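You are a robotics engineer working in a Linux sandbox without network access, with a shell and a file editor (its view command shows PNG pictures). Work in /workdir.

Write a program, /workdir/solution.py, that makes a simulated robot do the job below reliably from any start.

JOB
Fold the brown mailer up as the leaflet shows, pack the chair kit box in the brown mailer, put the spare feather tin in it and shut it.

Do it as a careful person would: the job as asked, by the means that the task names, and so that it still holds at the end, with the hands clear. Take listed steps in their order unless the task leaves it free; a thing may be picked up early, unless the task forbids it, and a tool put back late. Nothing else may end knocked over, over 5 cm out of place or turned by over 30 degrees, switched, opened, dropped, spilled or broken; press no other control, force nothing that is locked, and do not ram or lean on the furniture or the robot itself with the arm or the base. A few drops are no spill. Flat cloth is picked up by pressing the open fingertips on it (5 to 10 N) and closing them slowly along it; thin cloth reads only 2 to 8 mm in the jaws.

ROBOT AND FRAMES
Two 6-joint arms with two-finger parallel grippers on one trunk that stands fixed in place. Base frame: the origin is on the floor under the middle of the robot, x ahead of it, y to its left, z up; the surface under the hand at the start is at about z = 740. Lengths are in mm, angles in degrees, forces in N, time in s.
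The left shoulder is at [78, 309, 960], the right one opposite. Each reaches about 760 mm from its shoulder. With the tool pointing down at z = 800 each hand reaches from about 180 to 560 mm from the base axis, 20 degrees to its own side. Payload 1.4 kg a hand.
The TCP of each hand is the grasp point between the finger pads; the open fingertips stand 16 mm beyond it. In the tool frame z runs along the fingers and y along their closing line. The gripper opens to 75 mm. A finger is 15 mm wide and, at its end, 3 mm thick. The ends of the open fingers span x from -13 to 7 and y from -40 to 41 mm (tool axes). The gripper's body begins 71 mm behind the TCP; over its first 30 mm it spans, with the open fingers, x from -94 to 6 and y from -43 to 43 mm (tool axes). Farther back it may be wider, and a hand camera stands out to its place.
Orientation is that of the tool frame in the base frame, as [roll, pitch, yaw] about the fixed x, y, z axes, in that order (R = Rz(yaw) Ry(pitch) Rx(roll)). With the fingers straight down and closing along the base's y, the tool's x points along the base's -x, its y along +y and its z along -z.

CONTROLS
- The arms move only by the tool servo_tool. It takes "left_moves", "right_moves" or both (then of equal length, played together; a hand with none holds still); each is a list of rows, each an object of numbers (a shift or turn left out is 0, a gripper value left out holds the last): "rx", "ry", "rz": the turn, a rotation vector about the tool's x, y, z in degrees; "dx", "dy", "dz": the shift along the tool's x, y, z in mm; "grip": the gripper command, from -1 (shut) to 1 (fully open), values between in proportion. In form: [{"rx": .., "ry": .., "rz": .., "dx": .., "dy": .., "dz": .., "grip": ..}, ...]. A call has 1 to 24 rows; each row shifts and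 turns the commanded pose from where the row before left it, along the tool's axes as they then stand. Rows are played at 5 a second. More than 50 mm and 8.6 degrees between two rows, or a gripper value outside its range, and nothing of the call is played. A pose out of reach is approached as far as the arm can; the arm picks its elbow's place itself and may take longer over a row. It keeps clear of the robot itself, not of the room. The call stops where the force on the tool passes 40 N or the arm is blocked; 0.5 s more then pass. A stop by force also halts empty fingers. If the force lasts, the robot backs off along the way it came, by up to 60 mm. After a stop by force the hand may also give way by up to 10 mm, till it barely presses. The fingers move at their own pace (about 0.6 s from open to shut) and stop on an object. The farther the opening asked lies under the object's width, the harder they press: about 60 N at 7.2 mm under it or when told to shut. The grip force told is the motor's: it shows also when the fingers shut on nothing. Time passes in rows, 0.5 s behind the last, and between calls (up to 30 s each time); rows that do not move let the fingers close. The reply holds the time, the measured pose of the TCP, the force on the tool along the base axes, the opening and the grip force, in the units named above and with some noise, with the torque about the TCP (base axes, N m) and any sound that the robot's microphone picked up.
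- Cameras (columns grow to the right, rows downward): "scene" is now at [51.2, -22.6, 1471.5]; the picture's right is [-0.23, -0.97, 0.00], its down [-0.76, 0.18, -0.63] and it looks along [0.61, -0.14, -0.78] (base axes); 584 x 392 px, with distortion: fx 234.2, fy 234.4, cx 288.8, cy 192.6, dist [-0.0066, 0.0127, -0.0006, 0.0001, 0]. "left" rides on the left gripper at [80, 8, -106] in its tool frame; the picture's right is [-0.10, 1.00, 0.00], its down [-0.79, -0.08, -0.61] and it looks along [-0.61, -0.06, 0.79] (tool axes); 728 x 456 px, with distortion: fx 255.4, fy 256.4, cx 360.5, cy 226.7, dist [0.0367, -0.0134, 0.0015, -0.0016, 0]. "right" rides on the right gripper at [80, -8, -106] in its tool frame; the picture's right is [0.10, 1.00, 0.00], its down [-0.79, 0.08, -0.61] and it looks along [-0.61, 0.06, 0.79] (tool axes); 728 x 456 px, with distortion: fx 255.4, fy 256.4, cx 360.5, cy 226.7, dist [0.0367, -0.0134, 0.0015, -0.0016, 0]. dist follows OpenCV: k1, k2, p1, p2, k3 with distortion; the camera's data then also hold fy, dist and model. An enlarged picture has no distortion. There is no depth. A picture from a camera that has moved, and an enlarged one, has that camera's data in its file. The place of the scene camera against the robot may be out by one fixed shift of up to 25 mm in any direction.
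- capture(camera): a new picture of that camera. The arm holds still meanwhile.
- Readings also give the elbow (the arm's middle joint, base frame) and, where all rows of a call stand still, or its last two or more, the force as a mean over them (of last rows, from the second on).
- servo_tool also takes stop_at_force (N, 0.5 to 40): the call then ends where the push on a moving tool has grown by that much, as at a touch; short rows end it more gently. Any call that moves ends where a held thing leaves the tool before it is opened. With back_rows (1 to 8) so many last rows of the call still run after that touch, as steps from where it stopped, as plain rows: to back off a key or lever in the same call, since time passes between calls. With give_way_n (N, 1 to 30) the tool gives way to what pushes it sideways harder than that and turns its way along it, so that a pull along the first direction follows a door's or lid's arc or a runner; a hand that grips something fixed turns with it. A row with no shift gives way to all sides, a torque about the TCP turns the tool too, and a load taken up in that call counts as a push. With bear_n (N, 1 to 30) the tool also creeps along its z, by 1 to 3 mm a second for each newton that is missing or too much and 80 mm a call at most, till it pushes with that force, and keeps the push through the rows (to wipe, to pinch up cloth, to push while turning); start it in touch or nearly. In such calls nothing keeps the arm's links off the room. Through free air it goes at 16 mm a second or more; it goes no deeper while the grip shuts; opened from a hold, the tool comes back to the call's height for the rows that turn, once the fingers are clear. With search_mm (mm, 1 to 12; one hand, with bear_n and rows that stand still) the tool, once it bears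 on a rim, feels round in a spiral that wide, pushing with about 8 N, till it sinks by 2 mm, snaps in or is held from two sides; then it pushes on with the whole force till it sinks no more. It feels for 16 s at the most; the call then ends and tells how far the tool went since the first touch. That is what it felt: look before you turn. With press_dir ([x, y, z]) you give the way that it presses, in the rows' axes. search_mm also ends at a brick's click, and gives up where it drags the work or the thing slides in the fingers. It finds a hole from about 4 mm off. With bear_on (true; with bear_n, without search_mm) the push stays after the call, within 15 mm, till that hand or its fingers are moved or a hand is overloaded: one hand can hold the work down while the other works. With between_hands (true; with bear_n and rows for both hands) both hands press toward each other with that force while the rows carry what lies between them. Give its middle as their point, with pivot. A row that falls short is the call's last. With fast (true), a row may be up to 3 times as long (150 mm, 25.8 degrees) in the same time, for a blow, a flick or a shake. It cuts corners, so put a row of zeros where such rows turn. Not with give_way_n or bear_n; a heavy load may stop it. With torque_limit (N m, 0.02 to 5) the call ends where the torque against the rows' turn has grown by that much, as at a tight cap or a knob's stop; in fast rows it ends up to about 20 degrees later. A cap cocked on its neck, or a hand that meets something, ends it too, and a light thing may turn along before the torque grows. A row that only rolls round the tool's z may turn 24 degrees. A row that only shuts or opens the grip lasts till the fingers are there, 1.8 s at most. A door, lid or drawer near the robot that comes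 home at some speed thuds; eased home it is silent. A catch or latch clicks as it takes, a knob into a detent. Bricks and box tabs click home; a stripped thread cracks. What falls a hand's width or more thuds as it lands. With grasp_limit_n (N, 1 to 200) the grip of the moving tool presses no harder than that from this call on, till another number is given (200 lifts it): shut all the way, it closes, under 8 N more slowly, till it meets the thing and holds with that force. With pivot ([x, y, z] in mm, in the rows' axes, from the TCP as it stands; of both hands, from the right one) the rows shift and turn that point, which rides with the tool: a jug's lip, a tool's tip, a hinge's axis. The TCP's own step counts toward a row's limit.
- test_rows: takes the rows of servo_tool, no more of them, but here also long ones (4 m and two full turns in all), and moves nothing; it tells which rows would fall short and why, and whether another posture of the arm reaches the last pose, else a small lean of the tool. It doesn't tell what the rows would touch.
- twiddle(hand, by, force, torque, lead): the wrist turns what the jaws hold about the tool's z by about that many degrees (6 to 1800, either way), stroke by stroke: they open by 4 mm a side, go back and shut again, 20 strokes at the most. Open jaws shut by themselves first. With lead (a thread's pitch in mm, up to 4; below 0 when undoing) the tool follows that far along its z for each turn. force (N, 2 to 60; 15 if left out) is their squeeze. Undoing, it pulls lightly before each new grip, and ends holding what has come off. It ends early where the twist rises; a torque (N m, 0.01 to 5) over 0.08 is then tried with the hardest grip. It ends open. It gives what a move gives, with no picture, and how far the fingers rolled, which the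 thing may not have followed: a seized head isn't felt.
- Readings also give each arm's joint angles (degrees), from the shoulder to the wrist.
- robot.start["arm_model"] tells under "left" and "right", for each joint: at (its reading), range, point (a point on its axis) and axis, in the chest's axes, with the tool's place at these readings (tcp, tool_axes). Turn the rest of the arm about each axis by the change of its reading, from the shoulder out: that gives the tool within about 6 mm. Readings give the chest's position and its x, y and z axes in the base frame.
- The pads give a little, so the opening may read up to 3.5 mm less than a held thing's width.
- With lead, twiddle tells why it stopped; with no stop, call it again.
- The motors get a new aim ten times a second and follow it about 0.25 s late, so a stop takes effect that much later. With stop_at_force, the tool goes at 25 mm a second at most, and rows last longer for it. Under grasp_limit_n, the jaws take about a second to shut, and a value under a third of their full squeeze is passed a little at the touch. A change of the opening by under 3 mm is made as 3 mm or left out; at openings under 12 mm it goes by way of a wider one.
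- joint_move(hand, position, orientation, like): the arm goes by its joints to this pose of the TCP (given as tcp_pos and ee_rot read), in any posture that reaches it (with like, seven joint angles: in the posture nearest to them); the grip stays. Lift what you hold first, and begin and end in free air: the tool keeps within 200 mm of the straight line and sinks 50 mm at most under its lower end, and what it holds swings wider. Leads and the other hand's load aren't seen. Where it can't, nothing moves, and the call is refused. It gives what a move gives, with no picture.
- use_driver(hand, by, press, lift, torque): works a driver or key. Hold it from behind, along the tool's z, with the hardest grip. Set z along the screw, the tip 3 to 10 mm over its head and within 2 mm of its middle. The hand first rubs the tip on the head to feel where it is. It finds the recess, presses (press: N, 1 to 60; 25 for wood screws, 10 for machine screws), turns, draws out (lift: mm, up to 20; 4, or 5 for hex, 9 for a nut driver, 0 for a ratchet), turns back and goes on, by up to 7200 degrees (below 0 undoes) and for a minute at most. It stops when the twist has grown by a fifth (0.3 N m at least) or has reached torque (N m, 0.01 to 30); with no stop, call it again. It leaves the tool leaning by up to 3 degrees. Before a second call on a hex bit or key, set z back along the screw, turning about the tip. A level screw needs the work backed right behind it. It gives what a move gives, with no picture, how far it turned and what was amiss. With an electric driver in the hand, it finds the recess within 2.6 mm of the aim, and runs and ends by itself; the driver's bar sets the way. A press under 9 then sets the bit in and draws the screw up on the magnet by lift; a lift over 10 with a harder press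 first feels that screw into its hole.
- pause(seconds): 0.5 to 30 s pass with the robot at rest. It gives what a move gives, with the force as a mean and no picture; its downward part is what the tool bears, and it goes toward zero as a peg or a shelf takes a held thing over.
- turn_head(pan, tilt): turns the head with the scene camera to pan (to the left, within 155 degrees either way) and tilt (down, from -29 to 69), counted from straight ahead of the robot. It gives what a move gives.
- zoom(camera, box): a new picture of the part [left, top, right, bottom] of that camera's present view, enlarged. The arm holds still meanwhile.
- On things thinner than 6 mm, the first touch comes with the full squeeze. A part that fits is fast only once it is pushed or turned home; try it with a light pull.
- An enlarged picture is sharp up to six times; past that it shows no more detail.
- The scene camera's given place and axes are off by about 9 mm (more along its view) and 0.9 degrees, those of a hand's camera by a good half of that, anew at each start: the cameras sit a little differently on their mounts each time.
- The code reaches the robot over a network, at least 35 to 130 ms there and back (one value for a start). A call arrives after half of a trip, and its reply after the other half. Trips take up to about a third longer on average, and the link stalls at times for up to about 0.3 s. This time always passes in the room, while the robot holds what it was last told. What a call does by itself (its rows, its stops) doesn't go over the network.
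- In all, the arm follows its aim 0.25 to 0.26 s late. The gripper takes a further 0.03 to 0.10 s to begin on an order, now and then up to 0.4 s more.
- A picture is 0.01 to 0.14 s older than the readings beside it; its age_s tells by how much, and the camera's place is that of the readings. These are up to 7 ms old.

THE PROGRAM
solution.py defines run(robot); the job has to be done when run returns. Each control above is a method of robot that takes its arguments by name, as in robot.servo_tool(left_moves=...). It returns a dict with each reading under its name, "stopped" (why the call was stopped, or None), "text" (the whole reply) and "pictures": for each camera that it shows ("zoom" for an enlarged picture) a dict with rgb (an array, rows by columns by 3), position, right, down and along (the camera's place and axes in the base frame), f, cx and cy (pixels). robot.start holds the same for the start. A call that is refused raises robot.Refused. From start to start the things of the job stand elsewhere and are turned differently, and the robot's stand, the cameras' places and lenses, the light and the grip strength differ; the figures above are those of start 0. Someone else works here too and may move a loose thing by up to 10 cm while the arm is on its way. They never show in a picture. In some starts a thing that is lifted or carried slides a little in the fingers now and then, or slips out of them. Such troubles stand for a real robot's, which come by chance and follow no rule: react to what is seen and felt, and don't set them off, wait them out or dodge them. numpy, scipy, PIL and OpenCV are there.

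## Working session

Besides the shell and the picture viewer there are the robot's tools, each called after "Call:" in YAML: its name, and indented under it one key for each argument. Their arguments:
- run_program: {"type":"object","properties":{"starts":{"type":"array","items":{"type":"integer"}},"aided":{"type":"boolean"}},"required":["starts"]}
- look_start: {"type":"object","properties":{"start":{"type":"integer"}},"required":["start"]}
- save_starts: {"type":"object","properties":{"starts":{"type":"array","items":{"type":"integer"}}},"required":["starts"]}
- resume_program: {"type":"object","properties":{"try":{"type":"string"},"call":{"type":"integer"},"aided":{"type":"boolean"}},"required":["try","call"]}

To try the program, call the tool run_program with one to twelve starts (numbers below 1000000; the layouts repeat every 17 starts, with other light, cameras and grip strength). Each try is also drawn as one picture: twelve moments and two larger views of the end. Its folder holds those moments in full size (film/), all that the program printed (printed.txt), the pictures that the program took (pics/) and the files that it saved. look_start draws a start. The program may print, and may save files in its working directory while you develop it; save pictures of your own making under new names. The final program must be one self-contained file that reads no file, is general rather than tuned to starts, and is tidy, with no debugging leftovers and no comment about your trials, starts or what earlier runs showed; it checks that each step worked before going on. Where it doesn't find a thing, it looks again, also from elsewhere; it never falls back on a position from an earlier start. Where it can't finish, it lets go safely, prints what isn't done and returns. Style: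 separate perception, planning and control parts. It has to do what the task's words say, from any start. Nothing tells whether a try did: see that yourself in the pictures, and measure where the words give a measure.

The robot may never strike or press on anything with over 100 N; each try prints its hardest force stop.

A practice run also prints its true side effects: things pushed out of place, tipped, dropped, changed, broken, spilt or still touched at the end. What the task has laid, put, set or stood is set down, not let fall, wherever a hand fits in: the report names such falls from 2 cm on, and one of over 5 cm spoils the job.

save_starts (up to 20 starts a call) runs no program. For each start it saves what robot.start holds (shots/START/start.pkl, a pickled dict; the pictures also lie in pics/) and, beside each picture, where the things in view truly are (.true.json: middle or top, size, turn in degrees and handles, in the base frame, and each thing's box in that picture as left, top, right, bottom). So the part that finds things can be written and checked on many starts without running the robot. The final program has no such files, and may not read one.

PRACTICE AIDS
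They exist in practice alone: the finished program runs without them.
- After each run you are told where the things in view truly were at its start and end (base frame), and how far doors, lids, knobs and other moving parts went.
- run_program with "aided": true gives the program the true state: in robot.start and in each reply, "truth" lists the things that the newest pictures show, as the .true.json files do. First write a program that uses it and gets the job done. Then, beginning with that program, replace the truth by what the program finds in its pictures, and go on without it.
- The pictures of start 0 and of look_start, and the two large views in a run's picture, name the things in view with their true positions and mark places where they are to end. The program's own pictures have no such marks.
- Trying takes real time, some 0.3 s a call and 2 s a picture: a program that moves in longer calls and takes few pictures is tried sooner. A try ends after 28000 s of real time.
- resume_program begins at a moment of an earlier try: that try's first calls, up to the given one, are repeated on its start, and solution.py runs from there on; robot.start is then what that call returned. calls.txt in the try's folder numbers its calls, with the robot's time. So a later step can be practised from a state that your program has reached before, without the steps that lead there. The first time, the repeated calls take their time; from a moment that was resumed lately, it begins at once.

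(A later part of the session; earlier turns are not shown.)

```bash
cd /workdir; cat src/c_plan.py
```

```text
# ======================================================================================
# Planning: where the work fits, and the ways through free air
# ======================================================================================

AMPLE = 10
SIGHTINGS = 12
NEAR_BODY = 270
RADII = {'kit': norm(KIT_SIZE[:2]) / 2, 'tin': TIN_SIZE[0] / 2}
SPOT_SEARCH = mesh(range(-70, 71, 14), range(-270, 141, 22), range(-21, 29, 7)), mesh(range(-9, 10, 3), range(-15, 16, 5), range(-4, 5, 2))
PARKED = {hand: solve(hand, (vec(215, 520 * s, 1000), tool(55 * s, 0))) for hand, s in SIDE.items()}


class Room:
    """The table and the things on and around it that the hands and the mailer must keep off."""

    def __init__(self, table, leaflet):
        self.table, self.leaflet, self.goods = table, leaflet, {}

    def gap(self, points, goods=()):
        """Distance from the leaflet with its stand, the wall behind the table, the clutter to its right, and these goods."""
        x, y, z = np.moveaxis(apply(inverse(on_table(self.leaflet)), points), -1, 0)
        beyond = np.stack([z * sind(30) - x * cosd(30), x - 215, np.abs(y) - 212, z - 260], -1)
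        gaps = [norm(np.maximum(beyond, 0)) + np.minimum(beyond.max(-1), 0), self.table[0] + TABLE_SIZE[0] - points[..., 0],
                np.maximum(points[..., 1] - self.table[1] + 70, z - 15)]
        return np.min(gaps + [self.good_gap(name, points) for name in goods], 0)

    def good_gap(self, name, points):
        half = SIZES[name] / 2
        return box_gap(apply(inverse(on_table(self.goods[name])), points) - Z * half[2], half)

    def inside(self, points):
        """How far points lie inside the table's edges."""
        return -box_gap(points[..., :2] - self.table - TABLE_SIZE / 2, TABLE_SIZE / 2)


def joint_aim(calibration, key, place=WORLD):
    """The joint readings at a key, and the aim beyond them at which the soft arm gives the key's force."""
    p, R = chain(place, key[:2])
    contact = TIP + Y * key.finger * (key.width / 2 + 1)
    q = calibration.joints_for((p - R @ contact, R))
    return q, pressing(calibration.hand, q, contact, turn(place[1], key.force))


def least(checks, count, floor=-12):
    """The least of several margins for each of count cases; hopeless cases are not examined further."""
    margin = np.full(count, float(AMPLE))
    for check in checks[::3] + checks[1::3] + checks[2::3]:
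        alive = np.flatnonzero(margin > floor)
        if len(alive):
            margin[alive] = np.minimum(margin[alive], check(alive))
    return margin


class Planner:
    """Judges places and ways by their margin: the least of the gaps (mm) and of the joints' reserves (degrees)."""

    def __init__(self, calibrations, room):
        self.calibrations, self.room, self.best_spots, self.parked = calibrations, room, {}, set()

    def key_margin(self, hand, key, shape, spots, goods=(), beside=None):
        """The margin of one key with the mailer at each spot, while the other hand is at the key beside."""
        place, calibration = on_table(spots), self.calibrations[hand]
        q, aim = joint_aim(calibration, key, place)
        points, radii = arm_shape(hand, calibration.posture(q), key.width)
        arm = points[:, -ARM_BALLS:]
        card = card_gap(stacked(panel_poses({**shape, **key.card})), apply(inverse(place), arm).reshape(-1, 3))
        margins = [joint_margin(q), joint_margin(aim) + 2, trunk_gap(hand, aim, key.width) - 4,
                   (self.room.gap(points, goods) - radii).min(-1) - 12,
                   (np.minimum(card.reshape(len(spots), -1), arm[..., 2] - TABLE_Z) - radii[-ARM_BALLS:]).min(-1) + 2]
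        if key.force[2] < -7 and key.p[2] < 10:
            margins.append(self.room.inside(chain(place, key[:2])[0]) - 6)
        if beside:
            other = self.calibrations[OTHER[hand]]
            others, sizes = arm_shape(OTHER[hand], other.posture(joint_aim(other, beside, place)[0]), beside.width)
            margins += [(norm(a[:, -ARM_BALLS:, None] - b[:, None, ::2]) - radii[-ARM_BALLS:, None] - sizes[::2]).min((1, 2)) - 15
                        for a, b in ((points, others), (others, points))]
        return np.min(margins, 0)

    def card_margin(self, shape, spots, goods=()):
        place = on_table(spots)
        return np.minimum(self.room.gap(apply(place, card_points(shape)), goods).min(-1) - 8, self.room.inside(place[0]) - 25)

    def margin(self, stage, spots, goods=()):
        spots = np.atleast_2d(spots)
        work = [(OTHER[stage.hand], key, None) for key in stage.holds]
        work += [(stage.hand, key, stage.holds[-1] if stage.holds and i % 3 == 1 else None) for i, key in enumerate(stage.keys)]
        return least([lambda i: self.card_margin(stage.shape, spots[i], goods)]
                     + [lambda i, job=job: self.key_margin(*job[:2], stage.shape, spots[i], goods, job[2]) for job in work], len(spots))

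    def best_spot(self, stage):
        if id(stage) not in self.best_spots:
            best = stage.best
            for offsets in SPOT_SEARCH if self.margin(stage, best)[0] < AMPLE - 2 else ():
                spots = best + offsets
                best = spots[np.argmax(self.margin(stage, spots) - apart(spots, stage.best) / 45)]
            self.best_spots[id(stage)] = best
        return self.best_spots[id(stage)]

    def will_do(self, stage, now, best, lenience):
        """Whether the mailer is nearly as well off where it is as at the best spot."""
        here, there = self.margin(stage, [now, best], self.parked & set(self.room.goods))
        return apart(now, stage.best) < apart(best, stage.best) + 28 + 6 * lenience and here > min(there, 8) - 3 - 2 * lenience

    def in_the_way(self, margin):
        """The goods that spoil a margin, which is given as a function of the goods that count."""
        return [name for name in self.room.goods if margin([name])[0] < min(margin([])[0], -4 if name in self.parked else 3)]

    def parking_places(self, name):
        """Free places for a good beside all that the left hand sweeps through in the stages."""
        calibration, radius = self.calibrations['left'], RADII[name]
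        q = np.array([joint_aim(calibration, key, on_table(self.best_spot(stage)))[0]
                      for stage in STAGES.values() if stage.hand == 'left' for key in stage.keys])
        swept, radii = arm_shape('left', calibration.posture(q), 0)
        points = mesh(np.arange(NEAR_BODY - 35 + radius, 500, 20), range(200, 400, 20), [TABLE_Z])
        beside = np.maximum(norm(swept[..., :2] - points[:, None, None, :2]) - radius, 0)
        gap = (np.hypot(beside, np.maximum(swept[..., 2] - TABLE_Z - SIZES[name][2], 0)) - radii).min((1, 2))
        others = self.room.gap(points + 10 * Z, [other for other in self.room.goods if other != name])
        points = points[(gap > 17) & (others > radius + 25) & (self.room.inside(points) > 40)]
        if not len(points):
            raise Trouble(f'there is no free place for the {name}')
        return points[np.argsort(np.abs(points[:, 0] - NEAR_BODY - 45))[:16]]

    def drag(self, shape, start, end):
        """The hand and the key that can best slide the flat blank between two spots."""
        return max(product(SIDE, DRAG_KEYS), key=lambda way: self.leg_margin(way[0], [way[1]], shape, start, end)[0])

    def front_wall_place(self, now):
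        """A stance for the front wall, and where the flat blank has to be dragged for it."""
        for spots in (now[None], now + mesh(range(-140, 141, 14), range(-140, 141, 20), [0])):
            best = -np.inf, None, None, None
            for stance in STANCES if len(spots) == 1 else [s for s in STANCES if abs(s.v) > 50]:
                margin = self.margin(front_wall_stage(stance), spots)
                merit = margin - apart(spots, now) / 40 - abs(stance.tilt) / 8
                if merit.max() > best[0]:
                    best = merit.max(), stance, spots[merit.argmax()], margin[merit.argmax()]
            if best[3] > 4:
                break
        return best[1:3]

    def leg_margin(self, hand, keys, shape, starts, ends, goods=()):
        """The margin of moving the mailer straight between spots with a hand at these keys."""
        starts, ends = np.broadcast_arrays(np.atleast_2d(starts), ends)
        allowance = np.maximum(6 - self.card_margin(shape, starts, goods), 0)
        checks = []
        for t in np.linspace(0, 1, 7):
            spots = starts + (ends - starts) * t
            checks.append(lambda i, spots=spots, t=t: self.card_margin(shape, spots[i], goods) + allowance[i] * (1 - t) + 2)
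            checks += [lambda i, spots=spots, key=key: self.key_margin(hand, key, shape, spots[i], goods) for key in keys]
        return least(checks, len(starts), -4)

    def carries(self, clamps, shape, start, goal):
        """One or two legs (clamp, end spot) that take the mailer to the goal; the clamps come in order of preference."""
        def rate(starts, ends):
            margins = np.array([np.minimum(self.leg_margin(c.hand, [c.key, clamp_entry(c, shape)[0]], shape, starts, ends), 5)
                                - i / 20 for i, c in enumerate(clamps)])
            return margins.max(0), margins.argmax(0)
        (margin,), (choice,) = rate(start, goal)
        if margin > 1:
            return [(clamps[choice], goal)]
        vias = (start + goal) / 2 + mesh(range(-60, 61, 30), range(-100, 101, 40), np.array([-0.5, -0.25, 0, 0.25, 0.5]) * (goal - start)[2])
        (first, a), (second, b) = rate(start, vias), rate(vias, goal)
        i = np.argmax(np.minimum(first, second) - (apart(vias, start) + apart(vias, goal)) / 200)
        if max(margin, min(first[i], second[i])) < -3:
            raise Trouble('no way was found to move the mailer')
        return [(clamps[a[i]], vias[i]), (clamps[b[i]], goal)] if min(first[i], second[i]) > margin else [(clamps[choice], goal)]

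    def viewpoints(self, hand, mount, spot, random):
        """Widely differing joint angles from which a hand's camera sees the flat blank past its fingers, in an order with short ways."""
        n = 8000
        R = rot(Z, random.uniform(-180, 180, n)) @ rot(Y, 180 - random.uniform(0, 68, n)) @ rot(Z, random.uniform(-180, 180, n))
        along = turn(R, mount[1] @ (0, -sind(10), cosd(10)))
        target = apply(on_table(spot + (WORK_SPOT - spot) * [0.5, 0.5, 0]), random.uniform([-10, -90, 0], [120, 90, 0], (n, 3)))
        p = target - along * random.uniform(230, 390, (n, 1)) - R @ mount[0]
        q = self.calibrations[hand].joints_for((p, R))
        q = q[(along[:, 2] < -0.6) & (joint_margin(q) > 10) & (q[:, 2] < 150) & (p[:, 0] > 240) & (p[:, 2] < 1000)]
        points, radii = arm_shape(hand, self.calibrations[hand].posture(q), 75)
        clear = (np.minimum(self.room.gap(points) - 60, points[..., 2] - TABLE_Z - 85) - radii).min(-1)
        q = q[(clear > 0) & (trunk_gap(hand, q, 75) > 20) & ((points[..., 1] * SIDE[hand] - radii).min(-1) > -420)]
        if len(q) < 2 * SIGHTINGS:
            raise Trouble(f'the {hand} hand cannot look at the blank')
        chosen = [PARKED[hand]]
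        for _ in range(SIGHTINGS + 6):
            chosen.append(q[norm((q[:, None] - chosen) * [1.5, 1.5, 1.5, 1, 1, 0.6]).min(1).argmax()])
        for i in range(1, SIGHTINGS):
            chosen[i:SIGHTINGS + 1] = sorted(chosen[i:SIGHTINGS + 1], key=lambda q: np.abs(q - chosen[i - 1]).max())
        return chosen[1:]


class Space:
    """Free air as it is at one moment for one hand, between the room, the mailer and the other arm."""

    def __init__(self, planner, hand, spot, angles, other_arm, goods):
        self.hand, self.calibration, self.room, self.goods = hand, planner.calibrations[hand], planner.room, goods
        self.doubt = 0 if self.calibration.fitted else 35
        self.to_mailer, self.card, rim = inverse(on_table(spot)), stacked(panel_poses(angles)), card_points(angles)
        self.extent = rim.min(0) - 70, rim.max(0) + 70
        points, radii = other_arm
        self.other_hand, self.other_balls = cKDTree(points[radii == 0]), (points[radii > 0], radii[radii > 0])

    def clearance(self, q, width):
        points, radii = arm_shape(self.hand, self.calibration.posture(q), width, True)
        local = apply(self.to_mailer, points)
        gaps = np.minimum(self.room.gap(points) - 10, local[..., 2])
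        near = ((local > self.extent[0]) & (local < self.extent[1])).all(-1)
        gaps[near] = np.minimum(gaps[near], card_gap(self.card, local[near]))
        for name in self.goods:
            gaps = np.minimum(gaps, self.room.good_gap(name, points))
        some = (radii > 0) | (np.arange(len(radii)) % 4 == 0)
        other = np.minimum(self.other_hand.query(points[:, some], distance_upper_bound=110)[0],
                           (norm(points[:, some, None] - self.other_balls[0]) - self.other_balls[1]).min(-1))
        return np.min([(gaps - radii).min(-1) - self.doubt, (other - radii[some]).min(-1) - 18, trunk_gap(self.hand, q, width) + 4], 0)

    def route(self, start, goal, width, random, need=16):
        """Joint angles to pass, in straight lines, from start to goal."""
        ends = np.array([start, goal])
        at_ends = self.clearance(ends, width)

        def free(a, b):
            samples = random.permutation(np.linspace(a, b, int(np.abs(a - b).max() / 2.5) + 3)[1:-1])
            for q in np.split(samples, [4, 14]):
                needs = np.minimum((at_ends - 2 + 0.3 * np.abs(q[:, None] - ends).max(-1)).min(-1), need)
                if len(q) and (self.clearance(q, width) < needs).any():
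                    return False
            return True
        if free(start, goal):
            return [goal]
        p, R = forward(self.hand, ends)[:2]
        vias = [q for lift in (60 * Z, -70 * R[:, :, 2], 140 * Z) for q in solve(self.hand, (p + lift, R))]
        vias += [start + (goal - start) * random.random() + random.normal(size=6) * (5 + i / 14) for i in range(600)]
        reached = [], []
        for via in vias:
            via = np.clip(via, JOINT_RANGE[:, 0] + 3, JOINT_RANGE[:, 1] - 3)
            if self.clearance(via[None], width)[0] < need:
                continue
            links = [free(end, via) for end in ends]
            if all(links):
                return [via, goal]
            for side in np.flatnonzero(links):
                reached[side].append(via)
                for partner in sorted(reached[1 - side], key=lambda q: norm(q - via))[:5]:
                    if free(via, partner):
                        return ([partner, via] if side else [via, partner]) + [goal]
        raise Trouble(f'no free way was found for the {self.hand} hand')

    def carry(self, name, start, yaw, opening, rise, ends):
        """The keys (in the world) that come down by rise, grasp a good and take it, low, along the best of these ends.

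        An end is a list of points for the good and its azimuth at them, or None where any will do.
        Near the robot's body the hand may lean away from it.
        """
        options, turns = [], range(0, 360, 180 if name == 'kit' else 30)
        for points, final in ends:
            low = np.linspace(start + 30 * Z, points[0], 8)
            low[1:-1, 0] = np.maximum(low[1:-1, 0], NEAR_BODY + np.interp(low[1:-1, 1], [100, 200], [-55, 35]))
            way, shares = [start, *low, *points[1:]], np.r_[0, np.linspace(0, 1, 8), np.ones(len(points) - 1)]
            for tilt, turned, lean in product((15, 0, 28), turns, (0, 7) if start[0] < NEAR_BODY + 50 else (0,)):
                azimuth = turned + (yaw if name == 'kit' else final or 0)
                for spin in (0, 40, -40) if final is None else wrap(final - azimuth) + np.array([0, 360, -360]):
                    keys = [grasp_key(point, azimuth + spin * t, tilt, lean * (1 - t)) for point, t in zip(way, shares)]
                    cost = abs(spin) / 60 + norm(np.diff(way, axis=0)).sum() / 150 + (tilt > 20) * 2 + lean / 2
                    options.append(([shifted(keys[0], rise)] + keys, cost))
        poses = [np.array([[key[i] for key in keys] for keys, cost in options]) for i in (0, 1)]
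        q = self.calibration.joints_for((poses[0] - poses[1] @ TIP, poses[1]))
        costs = np.array([cost for keys, cost in options]) + norm(np.maximum(16 - joint_margin(q), 0))
        best = np.inf, None
        for i in np.argsort(costs)[:120]:
            if costs[i] < best[0] and min(*joint_margin(q[i]), *trunk_gap('left', q[i, :2], opening), *trunk_gap('left', q[i], RELEASE)) > 3:
                gaps = np.r_[self.clearance(q[i, :2], opening), self.clearance(q[i, 2:], RELEASE)] + 10 * (poses[0][i, :, 2] < TABLE_Z + 20)
                gaps = np.r_[gaps, self.clearance((q[i, 2:-2] + q[i, 3:-1]) / 2, RELEASE)]
                if gaps.min() > 2:
                    best = min(best, (costs[i] + norm(np.maximum(16 - gaps, 0)), i))
        if best[1] is None:
            raise NoWay(f'no way was found to carry the {name}')
        return options[best[1]][0]
```

```bash
cd /workdir; cat src/c_keys.py
```

```text
# ======================================================================================
# Planning: the strokes of the hands, in the frame of the thing they work on
# ======================================================================================

NO_FORCE = np.zeros(3)
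# A key pose of the fingertips. Its point lies between them, or on one of them (finger +1 or -1). They are to push
# with force there; grip is the opening asked for, if not their width; card holds the hinge angles at that moment.
Key = namedtuple('Key', 'p R width force finger grip card', defaults=(0, NO_FORCE, 0, None, {}))


def eased(key):
    return key._replace(force=NO_FORCE)


def shifted(key, shift):
    return key._replace(p=key.p + shift, force=NO_FORCE)


def drawn_back(key, distance):
    return shifted(key, -distance * key.R[:, 2])


def tipped(key, R, pivot, shift):
    return key._replace(p=pivot + R @ (key.p - pivot) + shift, R=R @ key.R, force=NO_FORCE)


def opened(key, width):
    return key._replace(width=width, grip=None, force=NO_FORCE)


def placed(key, spot):
    """A key of the mailer's frame in the world."""
    place = on_table(spot)
    return Key(*chain(place, key[:2]), key.width, place[1] @ key.force, key.finger, key.grip, key.card)


def asked_opening(key):
    return key.width if key.grip is None else key.grip


def spread(keys, step, degrees):
    """The keys with as many between them as it takes to keep each step, and each change of the opening, small."""
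    out = keys[:1]
    for a, b in zip(keys, keys[1:]):
        n = max(steps_needed(a, b, step, degrees), int(abs(asked_opening(b) - asked_opening(a)) / 4))
        for t in np.arange(1, n + 1) / n:
            width, force, grip = (x + (y - x) * t for x, y in ((a.width, b.width), (a.force, b.force), (asked_opening(a), asked_opening(b))))
            out.append(Key(*between(a, b, t), width, force, b.finger, grip))
    return out


def push(angles, name, u, v, R, force=0):
    """The shut fingertips against the outer face of a panel, at the point (u, v) of the blank."""
    p, inward = on_panel(angles, name, u, v)
    tips = 2.5 * abs(R[:, 1] @ inward) + 5.5 * abs(R[:, 0] @ inward)
    return Key(p - inward * (CARD / 2 + tips), R, 0, force * inward, card=angles)


def touch_down(key):
    """From above into touch; only then the force is built up."""
    return [shifted(key, 8 * Z), shifted(key, -4 * Z), key]


DRAG_LAG = 22
DRAG_KEYS = [Key(vec(u, 0, CARD), tool(azimuth, 0), 75, -8 * Z) for u in (0, 85, 165) for azimuth in (0, 45, -45)]


# ---------------------------------------------------------------- the front wall

# Ways to pinch the front wall: the hand, where along the wall, its sideways tilt and the side that its camera is on.
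Stance = namedtuple('Stance', 'hand v tilt roll')
STANCES = [Stance(hand, v, tilt, roll) for hand in SIDE for v in (-60, -35, 35, 60) for tilt in (0, 10, -10, 20) for roll in (0, 180)]
CREASE, LEAN = -51.5, 34


def pinch(stance, u, lean, width, grip=None):
    """One finger stands on the base at u and the hand leans inward about it; the other is outside the front wall.

    While the fingers squeeze, the arm also pushes inward, so that the standing finger does not slide.
    """
    force = vec(0, 0, -18.5) if grip is None else vec(3.5, 0, -19.5 - lean / 20)
    R = tool(-90 * SIDE[stance.hand], stance.tilt, stance.roll)
    lowest_corner = 5.5 * abs(sind(stance.tilt))
    return Key(vec(u, stance.v, CARD + lowest_corner), rot(Y, lean) @ R, width, force, np.sign(R[0, 1]), grip)


def crack_stand(stance):
    return pinch(stance, CREASE + 2, -2, 70)


def crack_keys(stance, width, lean):
    """With the wall pinched from its crease to its edge, rolling the hand lifts it off the table."""
    return [pinch(stance, CREASE - WALL + width + 1, a, width, 0) for a in np.linspace(0, lean, int(lean / 8) + 1)[1:]]


def fold_keys(stance, angle):
    """The stand and the stroke that carry the front wall further from this angle, right over if it is high enough."""
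    foot = min(42, 70 - WALL * cosd(angle))
    rise = np.degrees(np.arcsin(min(1, (WALL * sind(angle) + foot * sind(LEAN)) / WALL)))
    steps = [(3, angle + 3), (LEAN, LEAN + min(rise, 75))] + ([(LEAN, LEAN + 90), (LEAN, LEAN + 110)] if rise > 48 else [])
    stroke = []
    for lean, wall in steps:
        width = foot * cosd(lean) + WALL * cosd(wall - lean) + 1.5 if wall - lean <= 90 else foot * sind(wall) / sind(wall - lean)
        stroke.append(pinch(stance, CREASE + foot, lean, width, max(0, width - 12))._replace(card={'front': wall}))
    return pinch(stance, CREASE + foot, 3, min(75, foot + WALL * cosd(angle) + 12)), stroke


# ---------------------------------------------------------------- holds on the mailer

class Clamp(namedtuple('Clamp', 'hand wall along tilt roll')):
    """A grip on the front wall, or on the finished side wall that is on the hand's own side."""

    @property
    def key(self):
        s = SIDE[self.hand]
        if self.wall == 'front':
            return Key(vec(CREASE, s * self.along, 32), tool(-90 * s, self.tilt, self.roll), CARD, grip=0)
        return Key(vec(self.along, 100 * s, 32), tool(0, self.tilt), 9, grip=0)


def front_clamp(hand, along=62, tilt=26, roll=0):
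    return Clamp(hand, 'front', along, tilt, roll)


def side_clamp(hand, tilt=20):
    return Clamp(hand, 'side', -6, tilt, 0)


FRONT_CLAMPS = [front_clamp(hand, v, tilt, roll) for tilt in (26, 5) for roll in (0, 180) for hand in SIDE for v in (62, -45)]


def pinned(key):
    """A clamp that also presses the mailer on the table."""
    return key._replace(p=key.p - 2 * Z, force=-6 * Z)


def clamp_entry(clamp, angles):
    """The open fingers over the wall, which may still lean outward, and astride it."""
    if clamp.wall == 'side':
        return drawn_back(opened(clamp.key, 40), 65), opened(clamp.key, 40)
    lean = 0 if is_locked(angles, -1) else np.clip(WALL * cosd(angles.get('front', 0) - 10), 0, 40)
    astride = shifted(opened(clamp.key, min(72, 30 + 1.3 * lean)), -0.45 * lean * X)
    return shifted(astride, 55 * Z), astride


# ---------------------------------------------------------------- the back wall

LIFT_CLAMP = front_clamp('left', 45, 20)
LIFTED = tipped(LIFT_CLAMP.key, rot(X, -17) @ rot(Y, -12), vec(CREASE, 45, 0), vec(-3, 0, 70))
BASE_HOLD = Key(vec(-12, 20, CARD + 1), tool(-90, 22), 50, -20 * Z, card={'back': 74})
FLAP_HOLD = Key(vec(0, 158, CARD), tool(-90, 24, -90), 0, -22 * Z)
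# Wall angle, distance from the crease, v, length of finger beyond that point, azimuth, tilt, force.
ROD = [(14, 190, -87, 45, 64, 68, 1), (30, 190, -87, 45, 66, 74, 1.4), (50, 190, -87, 45, 68, 76, 1.4),
       (65, 190, -87, 45, 68, 74, 1.4), (80, 188, -87, 45, 70, 70, 1.4), (95, 185, -87, 45, 72, 64, 1.4),
       (108, 180, -85, 35, 80, 56, 1.5), (117, 160, -65, 5, 88, 50, 1.5), (121, 110, -58, 0, 88, 44, 1.5),
       (124, 58, -55, 0, 88, 40, 2)]


def rod_key(angle, distance, v, beyond, azimuth, tilt, force):
    """The shut fingers lie like a rod behind the lid, which is the lever for the back wall."""
    R = tool(azimuth, tilt, 90)
    key = push({'back': angle}, 'back', -CREASE + distance, v, R, force)
    inward = vec(-sind(angle), 0, cosd(angle))
    return key._replace(p=key.p + beyond * (R[:, 2] - 0.25 * abs(R[:, 1] @ inward) * inward))


def rod_at(angle):
    return eased(rod_key(*[np.interp(angle, [row[0] for row in ROD], column) for column in zip(*ROD)]))


def rod_entry():
    """Level along the table, under the lid's right edge."""
    key = eased(rod_key(*ROD[0]))
    key, ahead = key._replace(p=key.p * [1, 1, 0] + 16 * Z), rot(Z, ROD[0][4]) @ X
    return [shifted(key, 30 * Z - 125 * ahead), shifted(key, -70 * ahead), key]


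def overbend_keys(rows=((140, 60, 4), (154, 62, 6), (166, 62, 8), (172, 62, 11))):
    """Card springs back by two fifths of its bend, so the wall is pressed almost flat."""
    return [push({'back': angle}, 'back', -CREASE + distance, -55, tool(88, 36, 90), force) for angle, distance, force in rows]


def upright_keys(angle):
    """Pushes a back wall that was knocked outward upright again."""
    return [push({'back': a}, 'back', 101.5, -88, tool(110, 40, 130), force) for a, force in ((angle - 18, 0), (angle, 2), (98, 2))]


# ---------------------------------------------------------------- the ears and the side walls

# Ear angle, height on the wall, azimuth, tilt, roll (as for the right side), force. The first angle counts from the ear's own.
EARS = {
    ('front ear', -1): [(-22, 28, 70, 41, 180), (10, 28, 66, 42, 178), (40, 26, 68, 41, 178), (70, 24, 74, 40, 180),
                        (100, 22, 82, 39, 185), (125, 20, 85, 38, 185), (152, 20, 87, 37, 185)],
    ('back ear', -1): [(-22, 18, 120, 32, 114), (10, 18, 112, 36, 108), (40, 18, 94, 48, 93), (70, 18, 87, 56, 90),
                       (100, 18, 82, 62, 90), (125, 18, 67, 64, 92), (150, 18, 57, 66, 89)],
    ('front ear', 1): [(-22, 34, 16, 26, -80), (10, 34, 49, 34, -59), (40, 34, 72, 44, -51), (70, 34, 89, 55, -47),
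                       (100, 34, 101, 61, -45), (125, 36, 108, 64, -45), (148, 38, 115, 65, -41)],
    ('back ear', 1): [(-22, 24, 110, 53, 104), (10, 24, 110, 53, 104), (40, 24, 98, 55, 102), (70, 24, 87, 59, 99),
                      (100, 24, 81, 62, 96), (125, 26, 73, 63, 99), (148, 28, 64, 63, 103)]}


def ear_keys(name, angles):
    s, end, keys = name[1], 1 if name[0] == 'back ear' else -1, []
    for (angle, height, azimuth, tilt, roll), force in zip(EARS[name], (0, 4.5, 4, 3, 2.5, 2, 2)):
        angle += 0 if keys else angles.get(name, 0)
        if not keys or angle > angles.get(name, 0):
            keys.append(push({**angles, name: angle}, name, end * (height - CREASE), s * 135, tool(-s * azimuth, tilt, -s * roll), force))
    return keys


def side_tool(s, lean, tilt):
    return rot(X, -s * lean) @ tool(0, tilt)


def flap_lift(clamp, s):
    """The holding hand tips the mailer so that the side flap leaves the table."""
    if clamp.wall == 'front':
        return tipped(clamp.key, rot(X, 5 * s), vec(0, -230 * s, 0), 3 * Z)
    return tipped(clamp.key, rot(X, 4 * s), vec(0, -104 * s, 0), 8 * Z)


def flap_entry(s):
    return [Key(vec(-8, s * v, z), side_tool(s, 58, 12)) for v, z in ((262, 24), (256, 9), (221, 9))]


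def roll_keys(s):
    """The inner finger carries the side flap up and over the ears; then the outer one backs the outer wall."""
    keys = []
    for outer, bend, along, lean, width, force, u, tilt in (
            (6, 4, 46, 58, 0, 1.5, -8, 12), (22, 8, 46, 62, 0, 1.5, -8, 10), (45, 10, 42, 66, 0, 1.5, -8, 10),
            (66, 10, 32, 66, 0, 1.5, -10, 15), (88, 12, 22, 64, 10, 3, -12, 22), (90, 40, 20, 54, 30, 4, -14, 28),
            (90, 70, 19, 44, 44, 4, -15, 30), (90, 100, 19, 34, 46, 4, -15, 30), (89, 122, 26, 22, None, 2, -15, 31),
            (89, 145, 34, 10, None, 0, -14, 32)):
        top = min(90, max(bend / 2, bend - 8))
        angles, R = {('outer', s): outer, ('top', s): top, ('inner', s): bend - top}, side_tool(s, lean, tilt)
        (p, inward), across, grip = on_panel(angles, ('inner', s), u, s * (175.2 + along), 0), -s * R[:, 1], None
        if width is None:
            wall, normal = on_panel(angles, ('outer', s), u, s * 120, 0)
            width = (p - wall) @ normal / (across @ normal)
            grip = width + 2 - (bend - 95) / 6
        keys.append(Key(p - across * width / 2 - inward * 2.5 * max(0, across @ inward), R, width, force * inward, grip=grip))
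    return keys


def lock_keys(s, roll=22):
    """Down beside the inner wall, press its tab over the base, and roll inward till the tab drops into its slot."""
    R = side_tool(s, 0, 36)
    reach = [Key(vec(-6, s * 90, 30), side_tool(s, 5, 34), 31), Key(vec(2, s * 88, 14), side_tool(s, 2, 36), 37)]
    press = [Key(vec(2, s * (105 - width / 2), 15), R, width) for width in (34, 9)]
    rolled = []
    for angle in np.linspace(2, roll, 6):
        width = 9.4 + 52 * sind(angle)
        key = Key(vec(3, s * (104.7 - width / 2), 15), R, width, grip=width - 8)
        rolled.append(tipped(key, rot(X, s * angle), vec(0, s * 104.8, 66.6), 0))
    return reach + press, rolled, Key(vec(-3, s * 98, 30), R, 40), Key(vec(-11, s * 98, 90), R, 40)


# ---------------------------------------------------------------- the lid and the goods

TRAY = {**locked_side(1), **locked_side(-1)}
GRIP_FORCE = {'kit': 20, 'tin': 15}
SLOTS = {'kit': vec(0, -25, CARD), 'tin': vec(0, 54, CARD)}
RELEASE = 55


def tuck_key(angles):
    """The jaws on both faces of the tuck flap, coming over its free edge from the left."""
    p, R = panel_poses(angles)['tuck']
    z = -Y * sind(40) - R[:, 0] * cosd(40)
    x = np.cross(R[:, 2], z)
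    x = x * np.sign(x[1])
    return Key(p + R @ [242.3, 50, CARD / 2], np.c_[x, np.cross(z, x), z], CARD, grip=0, card=angles)


def tuck_keys(rows=((-15, 20), (-30, 45), (-45, 75), (-55, 100), (-60, 120), (-62, 135))):
    return [tuck_key({**TRAY, 'lid': lid, 'tuck': tuck}) for lid, tuck in rows]


def wing_keys(s, angles):
    """The lid gives way while the wing is pushed round, so the stroke leads it."""
    name, keys = ('wing', s), []
    for angle, out, lead, force in ((-34, 45, 0, 0), (10, 43, 9, 3), (52, 42, 10, 3.3), (84, 43, 4, 3), (110, 43, -3, 3),
                                    (140, 42, -10, 3), (167, 42, -15, 3)):
        angle += 0 if keys else angles.get(name, 0)
        if not keys or angle > angles.get(name, 0) - 8:
            keys.append(push({**angles, 'lid': angles['lid'] + lead, name: angle}, name, 170.5, s * (92.3 + out), tool(-s * 50, 66), force))
    return keys


def shut_keys(angles):
    """The open fingers fork over the crease between lid and tuck flap: one lowers the lid, the other steers the flap in."""
    def point(lid, tuck, along, clear=0):
        return on_panel({**TRAY, 'back': 89, 'lid': lid, 'tuck': tuck}, 'tuck' if along > 0 else 'lid', 216.3 + along, 0, -clear)[0]

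    def fork(lid, tuck, middle, y, width, force):
        z = np.cross(Y, y) * cosd(34) - Y * sind(34)
        return Key(middle, np.c_[np.cross(y, z), y, z], width, -force * Z, card={'lid': lid, 'tuck': tuck})

    def one(lid, tuck, along, slope, width, force, clear=1.5):
        y = vec(cosd(slope), 0, sind(slope))
        return fork(lid, tuck, point(lid, tuck, along, clear) + y * np.sign(along) * width / 2, y, width, force)

    def both(lid, tuck, back, force):
        a, b = point(lid, tuck, -back), point(lid, tuck, 35)
        key = fork(lid, tuck, (a + b) / 2, (a - b) / norm(a - b), norm(a - b) - 1, force)
        return key._replace(p=key.p - 1.5 * key.R[:, 2])
    lid, tuck = angles['lid'], angles['tuck']
    return [one(lid, tuck, 35, -8, 52, 2, 5.5), one(lid + 8, 92, 35, -8, 50, 2), one(max(0, lid + 10), 104, 35, -8, 44, 2),
            both(max(15, lid + 12), 106, 20, 3), both(30, 108, 24, 3), both(45, 112, 26, 3.5), both(56, 115, 26, 3.5),
            both(62, 115, 26, 3.5), both(67, 114, 26, 3.5), one(70, 110, -26, 26, 56, 5), one(76, 100, -26, 22, 75, 5),
            one(84, 100, -26, 15, 75, 7), one(92, 100, -26, 10, 75, 7), one(92, 100, -26, 10, 75, 14)]


def slot_for(name, packed):
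    """The goods lie in a row that has to leave room for the lid's wings at both ends."""
    return SLOTS[name] + (packed['kit'][1] - SLOTS['kit'][1]) * Y if name == 'tin' else SLOTS[name]


def packing_ways(slot, inside):
    """Low round the left wing, over the left wall, and down in front of the tuck flap's edge."""
    down = [slot + 25 * Z, slot - 2 * Z]
    over = [*np.linspace((-16, 140, 92), slot + (-16, 0, 89), 3), slot + (-10, 0, 55)]
    lane = [(130, 250, 30), (45, 244, 30), (21, 234, 30), (6, 218, 30), (3, 190, 35)]
    ways = [[lane[max(i, entry)] for i in range(len(lane))] + [(0, 175, 92), *over, *down] for entry in range(len(lane))]
    return np.array([down] if inside else ways)


def grasp_key(point, azimuth, tilt, lean=0):
    """The jaws round a good whose underside's middle is at the point; the kit box lies along the azimuth."""
    return Key(point + (6 + lean / 2) * Z, rot(Y, lean) @ tool(azimuth, tilt), KIT_SIZE[1], grip=0)


# ---------------------------------------------------------------- the stages of the job

# What a stage needs room for: the keys of the working hand, those that the other hand holds the mailer with, and
# the mailer's shape; and the spot on the table that suits both arms best where nothing is in the way.
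Stage = namedtuple('Stage', 'hand keys holds shape best clamp', defaults=(None, None))
WORK_SPOT = vec(372, -135, 2)


def front_wall_stage(stance):
    stand, stroke = fold_keys(stance, 45)
    return Stage(stance.hand, [crack_stand(stance), crack_keys(stance, 62, LEAN)[-1], stand, *stroke[1:3],
                               shifted(opened(stroke[2], 75), 40 * Z)], [], {})


def lay_out_stages():
    shape, stages = {'front': 90, 'back': 88}, {}
    rod = [rod_key(*row) for row in ROD]
    stages['back'] = Stage('right', rod_entry() + rod + overbend_keys() + [drawn_back(rod_at(72), 90)],
                           [LIFTED, BASE_HOLD, FLAP_HOLD], {'front': 75}, vec(342, -140, 0), LIFT_CLAMP)

    def held(name, clamp, keys, best, holds=()):
        stages[name] = Stage(OTHER[clamp.hand], keys, [*holds, pinned(clamp.key)], shape, best, clamp)
    for s, clamp in ((-1, front_clamp('left')), (1, side_clamp('right', 34))):
        for name in (('front ear', s), ('back ear', s)):
            stroke = ear_keys(name, {**shape, ('back ear', s): -29})
            held(name, clamp, [drawn_back(stroke[0], 30)] + stroke, WORK_SPOT)
        reach, rolled, _, clear = lock_keys(s)
        held(('inner', s), clamp, flap_entry(s) + roll_keys(s) + reach + [rolled[-1], clear]
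             + ([drawn_back(upright_keys(80)[0], 30)] + upright_keys(80) if s < 0 else []), WORK_SPOT, [flap_lift(clamp, s)])
        shape = {**shape, **locked_side(s)}
    held('tuck', side_clamp('right', 34), [drawn_back(tuck_key(TRAY), 60)] + tuck_keys(), WORK_SPOT)
    shape = {**shape, 'lid': -24, 'tuck': 70}
    points = [slot + z * Z for slot in SLOTS.values() for z in (0, 60)] + [vec(6, 218, 30)]
    stages['pack'] = Stage('left', [grasp_key(point, -90, 15) for point in points], [], shape, vec(364, -88, 29))
    for s, clamp in ((1, side_clamp('right')), (-1, front_clamp('left', 50))):
        stroke = wing_keys(s, shape)
        held(('wing', s), clamp, [shifted(stroke[0], s * 38 * Y)] + stroke, vec(352, -68, 17))
    shape = {**shape, ('wing', 1): 100, ('wing', -1): 100}
    stroke = shut_keys(shape)
    stages['lid'] = Stage('left', [shifted(stroke[0], 35 * Z)] + stroke, [], shape, vec(342, -54, 17))
    return stages


STAGES = lay_out_stages()
```

```bash
cd /workdir; cat src/e_job.py
```

```text
# ======================================================================================
# The job
# ======================================================================================

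# A step's done is asked strictly while it has tries left, and leniently after that. Its outcomes are the hinge
# angles that it may leave behind when it is broken off.
Step = namedtuple('Step', 'title action done tries outcomes', defaults=((),))
RAISED_BACK = {'back': 88, ('back ear', 1): -25, ('back ear', -1): -25}
SHUT = {'lid': 91, 'tuck': 88, ('wing', 1): 90, ('wing', -1): 90}


def half_rolled(s):
    return {(part, s): 52 for part in SIDE_PARTS}


class Job:
    def __init__(self, robot):
        self.rig = Rig(robot)
        self.eyes = Eyes(robot, self.rig)
        self.hands, self.tries = None, Counter()
        self.stalled, self.clicks_before, self.laid = False, {}, set()

    def angle(self, name):
        return self.eyes.angles.get(name, 0)

    def is_shut(self, lenient=False):
        return self.angle('back') + self.angle('lid') > 172 - 4 * lenient

    def is_packed(self, name, lenient):
        packed = self.eyes.packed
        return name in packed and (lenient or name in self.laid and abs(packed[name][1] - slot_for(name, packed)[1]) < 4)

    def has_clicked(self, s):
        return self.rig.clicks > self.clicks_before.get(s, np.inf)

    def steps(self):
        def hinge(title, action, name, angle, tries, overtaken=self.is_shut):
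            outcomes = [{name: share * angle} for share in (0.35, 0.7, 1.15)] + [RAISED_BACK] * (name == 'back')
            return Step(title, action, lambda lenient: self.angle(name) >= angle - 10 * lenient or overtaken(), tries, outcomes)
        steps = [Step(f'calibrate the {hand} hand', lambda hand=hand: self.hands.calibrate(hand),
                      lambda lenient, hand=hand: self.rig.calibrations[hand].fitted, 3) for hand in SIDE]
        steps += [hinge('fold the front wall up', self.fold_front_wall, 'front', 58, 20, lambda: self.angle('back') > 20),
                  hinge('fold the back wall up', self.fold_back_wall, 'back', 78, 5, lambda: self.angle(('front ear', -1)) > 40)]
        for side in ('right', 'left'):
            s = SIDE[side]
            steps += [hinge(f'fold the {side} {ear} in', partial(self.fold_ear, (ear, s)), (ear, s), 72, 5) for ear in ('front ear', 'back ear')]
            steps += [Step(f'lock the {side} wall', partial(self.fold_side, s),
                           lambda lenient, s=s: is_locked(self.eyes.angles, s) and (lenient or self.has_clicked(s)),
                           5, [locked_side(s), half_rolled(s)])]
        steps += [hinge('crease the tuck flap', self.fold_tuck, 'tuck', 52, 4)]
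        steps += [Step(f'pack the {name}', partial(self.pack, name), partial(self.is_packed, name), 5) for name in ('kit', 'tin')]
        steps += [hinge(f'fold the {side} wing in', partial(self.fold_wing, s), ('wing', s), 90, 4) for side, s in SIDE.items()]
        return steps + [Step('shut the lid', self.shut_lid, self.is_shut, 4, [{'lid': 20}, {'lid': 55}, SHUT])]

    def todo(self):
        return [step for step in self.steps() if not step.done(self.tries[step.title] >= step.tries)]

    def attempt(self, step):
        self.tries[step.title] += 1
        try:
            step.action()
        except Trouble as trouble:
            print(f'Trouble in the step "{step.title}": {trouble}')
            self.hands.recover(step.outcomes)

    def work(self):
        """Always takes on the first step that is not, or no longer, done."""
        while (todo := self.todo()) and self.tries[todo[0].title] < todo[0].tries:
            self.attempt(todo[0])

    def survey(self):
        for hand in SIDE:
            self.rig.stow(hand)
        for pan, tilt in ((0, 60), (-8, 55), (8, 64), (-25, 55), (20, 50)):
            with suppress(Trouble):
                self.eyes.survey(pan, tilt)
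                self.hands = Hands(self.rig, self.eyes)
                return
        raise Trouble('the mailer, the leaflet, the kit box and the tin were not all found')

    # ------------------------------------------------------------ the walls

    def fold_front_wall(self):
        stance = self.hands.place_blank()
        before = self.angle('front')
        bend = self.crack_front_wall(stance) if before < 13 + 12 * self.stalled else self.roll_front_wall(stance)
        self.eyes.look({'front': 22}, [{'front': 0.55 * bend}, {'front': before}])
        self.stalled = self.angle('front') < before + 2 and not self.stalled

    def crack_front_wall(self, stance):
        hand, stand = stance.hand, crack_stand(stance)
        self.hands.approach(hand, shifted(stand, 40 * Z))
        for lean, seconds in ((22, 0.5), (LEAN, 3)):
            self.hands.move(hand, touch_down(stand), 7)
            self.rig.grip(hand, WALL + np.repeat([1.8, -1.4, -4.6], 2), grasp_limit_n=28)
            keys = crack_keys(stance, self.rig.grip(hand, [0] * 2, grasp_limit_n=10), lean)
            self.hands.move(hand, keys, 8, 3, pinching=True)
            self.rig.pause(seconds)
            self.rig.grip(hand, [stand.width] * 2)
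            self.hands.move(hand, [shifted(stand, 8 * Z)])
        self.hands.move(hand, [shifted(stand, 70 * Z)], 25)
        return LEAN + 4

    def roll_front_wall(self, stance):
        hand, (stand, stroke) = stance.hand, fold_keys(stance, self.angle('front'))
        self.hands.approach(hand, shifted(stand, 70 * Z))
        self.hands.move(hand, touch_down(stand) + stroke, 8, 4.5, pinching=True, grasp_limit_n=10)
        self.rig.pause(4)
        free = opened(stroke[-1], 75)
        self.hands.move(hand, [stroke[-1], free._replace(force=-6 * Z), shifted(free, 3 * Z), shifted(free, 55 * Z),
                               shifted(opened(stand, 75), 85 * Z)], 18, pinching=True)
        return stroke[-1].card['front']

    def press_on(self, key):
        self.hands.go_to('left', shifted(key, 45 * Z))
        self.hands.move('left', touch_down(key), 9)

    def lift_off(self, key):
        self.hands.move('left', [shifted(key, -3 * Z), shifted(key, 5 * Z), shifted(key, 85 * Z)], 16)

    def lever_under_lid(self):
        """The left hand tilts the blank by its front wall, so that the right one can get under the lid and raise it."""
        hands, entry = self.hands, rod_entry()
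        hands.approach('right', entry[0])
        hands.move_hold([LIFT_CLAMP.key, LIFTED], 14, 4)
        hands.move('right', entry, 15)
        hands.move_hold([shifted(LIFT_CLAMP.key, vec(-3, 0, 3))], 12, 4)
        hands.let_go()
        self.eyes.look({'back': 10, 'front': 15}, [{'back': 4}], 20, hidden=True)
        self.press_on(BASE_HOLD)
        hands.move('right', [rod_key(*row) for row in ROD[:5]] + [rod_at(91)], 16)
        self.rig.pause(4)
        hands.move('right', [rod_at(angle) for angle in (80, 65, 50, 30)], 20)
        self.lift_off(BASE_HOLD)
        self.eyes.look({'back': 12, 'front': 10}, [{'back': 44}, {'back': 0}], 30)
        if self.angle('back') < 20:
            raise Trouble('the finger missed the lid')

    def fold_back_wall(self):
        hands = self.hands
        hands.prepare(STAGES['back'])
        if self.angle('back') < 25:
            self.lever_under_lid()
        else:
            hands.let_go()
            behind = rod_at(max(self.angle('back') - 15, 20))
            hands.approach('right', drawn_back(behind, 90))
            hands.move('right', [behind], 15)
        self.press_on(FLAP_HOLD)
        hands.move('right', [rod_key(*row) for row in ROD if row[0] > self.angle('back')], 14)
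        hands.move('right', overbend_keys(), 8)
        self.rig.pause(7)
        hands.move('right', overbend_keys(((160, 66, 0), (140, 85, 0))) + [rod_at(angle) for angle in (120, 108, 95, 80, 72)]
                   + [drawn_back(rod_at(72), 90)], 22)
        self.lift_off(FLAP_HOLD)
        self.eyes.angles.update(RAISED_BACK)
        hands.park('left', 'right')
        self.eyes.look({}, [{'front': 60}, {'front': 30}, {'back': 55}], 20, spring=18)

    def fold_ear(self, name):
        hands, hand = self.hands, STAGES[name].hand
        hands.prepare(STAGES[name])
        stroke = ear_keys(name, self.eyes.angles)
        hands.approach(hand, drawn_back(stroke[0], 30))
        hands.move(hand, stroke, 10)
        self.rig.pause(5)
        back = [eased(key) for key in ear_keys(name, {**self.eyes.angles, name: 50})[-2:0:-1]]
        hands.move(hand, back + [drawn_back(back[-1], 70)], 15)
        self.eyes.angles[name] = 86
        hands.park(hand)
        self.eyes.look({name: 25}, [{}, {name: 45}, {name: 0}])

    def set_back_wall_upright(self):
        keys = upright_keys(self.angle('back'))
        self.hands.approach('right', drawn_back(keys[0], 30))
        self.hands.move('right', keys, 6)
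        self.rig.pause(1)
        behind = upright_keys(96)[0]
        self.hands.move('right', [behind, drawn_back(behind, 45)])
        self.eyes.look({}, [{'back': 92}, {}])

    def roll_side_flap(self, s):
        hands, stage, entry = self.hands, STAGES['inner', s], flap_entry(s)
        if s < 0 and self.angle('back') < 87:
            self.set_back_wall_upright()
        hands.approach(stage.hand, entry[0])
        hands.move_hold([flap_lift(stage.clamp, s)], 5, 1)
        hands.move(stage.hand, entry, 9)
        hands.move_hold([stage.clamp.key, pinned(stage.clamp.key)], 4)
        self.eyes.look({('outer', s): 8})
        self.clicks_before[s] = self.rig.clicks
        hands.move(stage.hand, roll_keys(s), 9, pinching=True, grasp_limit_n=15)

    def fold_side(self, s):
        hands, hand, (reach, _, off, clear) = self.hands, STAGES['inner', s].hand, lock_keys(s)
        hands.prepare(STAGES['inner', s])
        if is_locked(self.eyes.angles, s):
            hands.approach(hand, shifted(opened(reach[0], 45), 60 * Z))
            reach[0] = opened(reach[0], 45)
        else:
            self.roll_side_flap(s)
        for roll in (22, 28, 16):
            hands.move(hand, reach, 4, pinching=True, grasp_limit_n=60)
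            self.rig.grip(hand, [0] * 3, pinching=True, grasp_limit_n=22)
            hands.move(hand, lock_keys(s, roll)[1], 8, 2, pinching=True)
            hands.move(hand, [off], 12, 4, pinching=True)
            if self.has_clicked(s):
                break
            reach = reach[-3:]
        hands.move(hand, [clear])
        hands.park(hand)
        self.eyes.look({('wing', s): 20, **dict.fromkeys(half_rolled(s), 12)}, [locked_side(s), half_rolled(s), {}])
        if is_locked(self.eyes.angles, s):
            self.eyes.angles.update(locked_side(s))

    # ------------------------------------------------------------ the goods and the lid

    def fold_tuck(self):
        hands = self.hands
        hands.prepare(STAGES['tuck'])
        astride = opened(tuck_key(self.eyes.angles), 40)
        hands.approach('left', drawn_back(astride, 60))
        hands.move('left', [astride], 15)
        if self.rig.grip('left', [0] * 5, grasp_limit_n=30) < 1:
            raise Trouble('the fingers missed the tuck flap')
        hands.move('left', [key for key in tuck_keys() if key.card['tuck'] > self.angle('tuck')])
        self.rig.pause(4)
        back = tuck_keys(((-52, 110), (-35, 80)))
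        hands.move('left', back)
        self.rig.grip('left', [45] * 3)
        hands.move('left', [drawn_back(opened(back[-1], 45), 70)], 20)
        self.eyes.look({'lid': 15, 'tuck': 22}, [{'lid': -24, 'tuck': 72}])

    def pack(self, name):
        hands, eyes = self.hands, self.eyes
        self.laid.discard(name)
        hands.prepare(STAGES['pack'], name)
        hands.stand_clear()
        ways = packing_ways(slot_for(name, eyes.packed), name in eyes.packed)
        try:
            hands.transfer(name, [(apply(on_table(eyes.spot), way), eyes.spot[2] - 90) for way in ways])
            self.laid.add(name)
        except NoWay:
            if name not in eyes.packed:
                hands.set_aside(name)

    def fold_wing(self, s):
        hands, name = self.hands, ('wing', s)
        hand = STAGES[name].hand
        hands.prepare(STAGES[name])
        stroke = wing_keys(s, self.eyes.angles)
        hands.approach(hand, shifted(stroke[0], s * 38 * Y))
        hands.move(hand, stroke, 10)
        self.rig.pause(4)
        back = [eased(key) for key in wing_keys(s, {**self.eyes.angles, name: 70})[-2:0:-1]]
        hands.move(hand, back + [shifted(drawn_back(back[-1], 60), s * 20 * Y)], 15)
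        self.eyes.look({name: 6, 'lid': 12, 'tuck': 10}, [{name: 101}, {name: 55}, {}])

    def shut_lid(self):
        hands = self.hands
        hands.prepare(STAGES['lid'])
        stroke = shut_keys(self.eyes.angles)
        hands.approach('left', shifted(stroke[0], 35 * Z))
        hands.move('left', stroke, 7, 4, pinching=True, grasp_limit_n=15)
        self.rig.pause(4)
        hands.move('left', [shifted(stroke[-1], 5 * Z), shifted(stroke[-1], 70 * Z)], 10)
        self.eyes.angles.update(SHUT)
        hands.park('left')
        self.eyes.look({'lid': 15}, [{}, {'lid': 55}, {'lid': 20}])


def run(robot):
    job = Job(robot)
    try:
        job.survey()
        job.work()
    except (Trouble, robot.Refused) as trouble:
        print('Giving up:', trouble)
    if job.hands:
        with suppress(Trouble, robot.Refused):
            job.hands.let_go()
            job.hands.park(*SIDE)
    todo = job.todo()
    print('Not done: ' + '; '.join(step.title for step in todo) if todo else 'The mailer is folded, packed and shut.')
```

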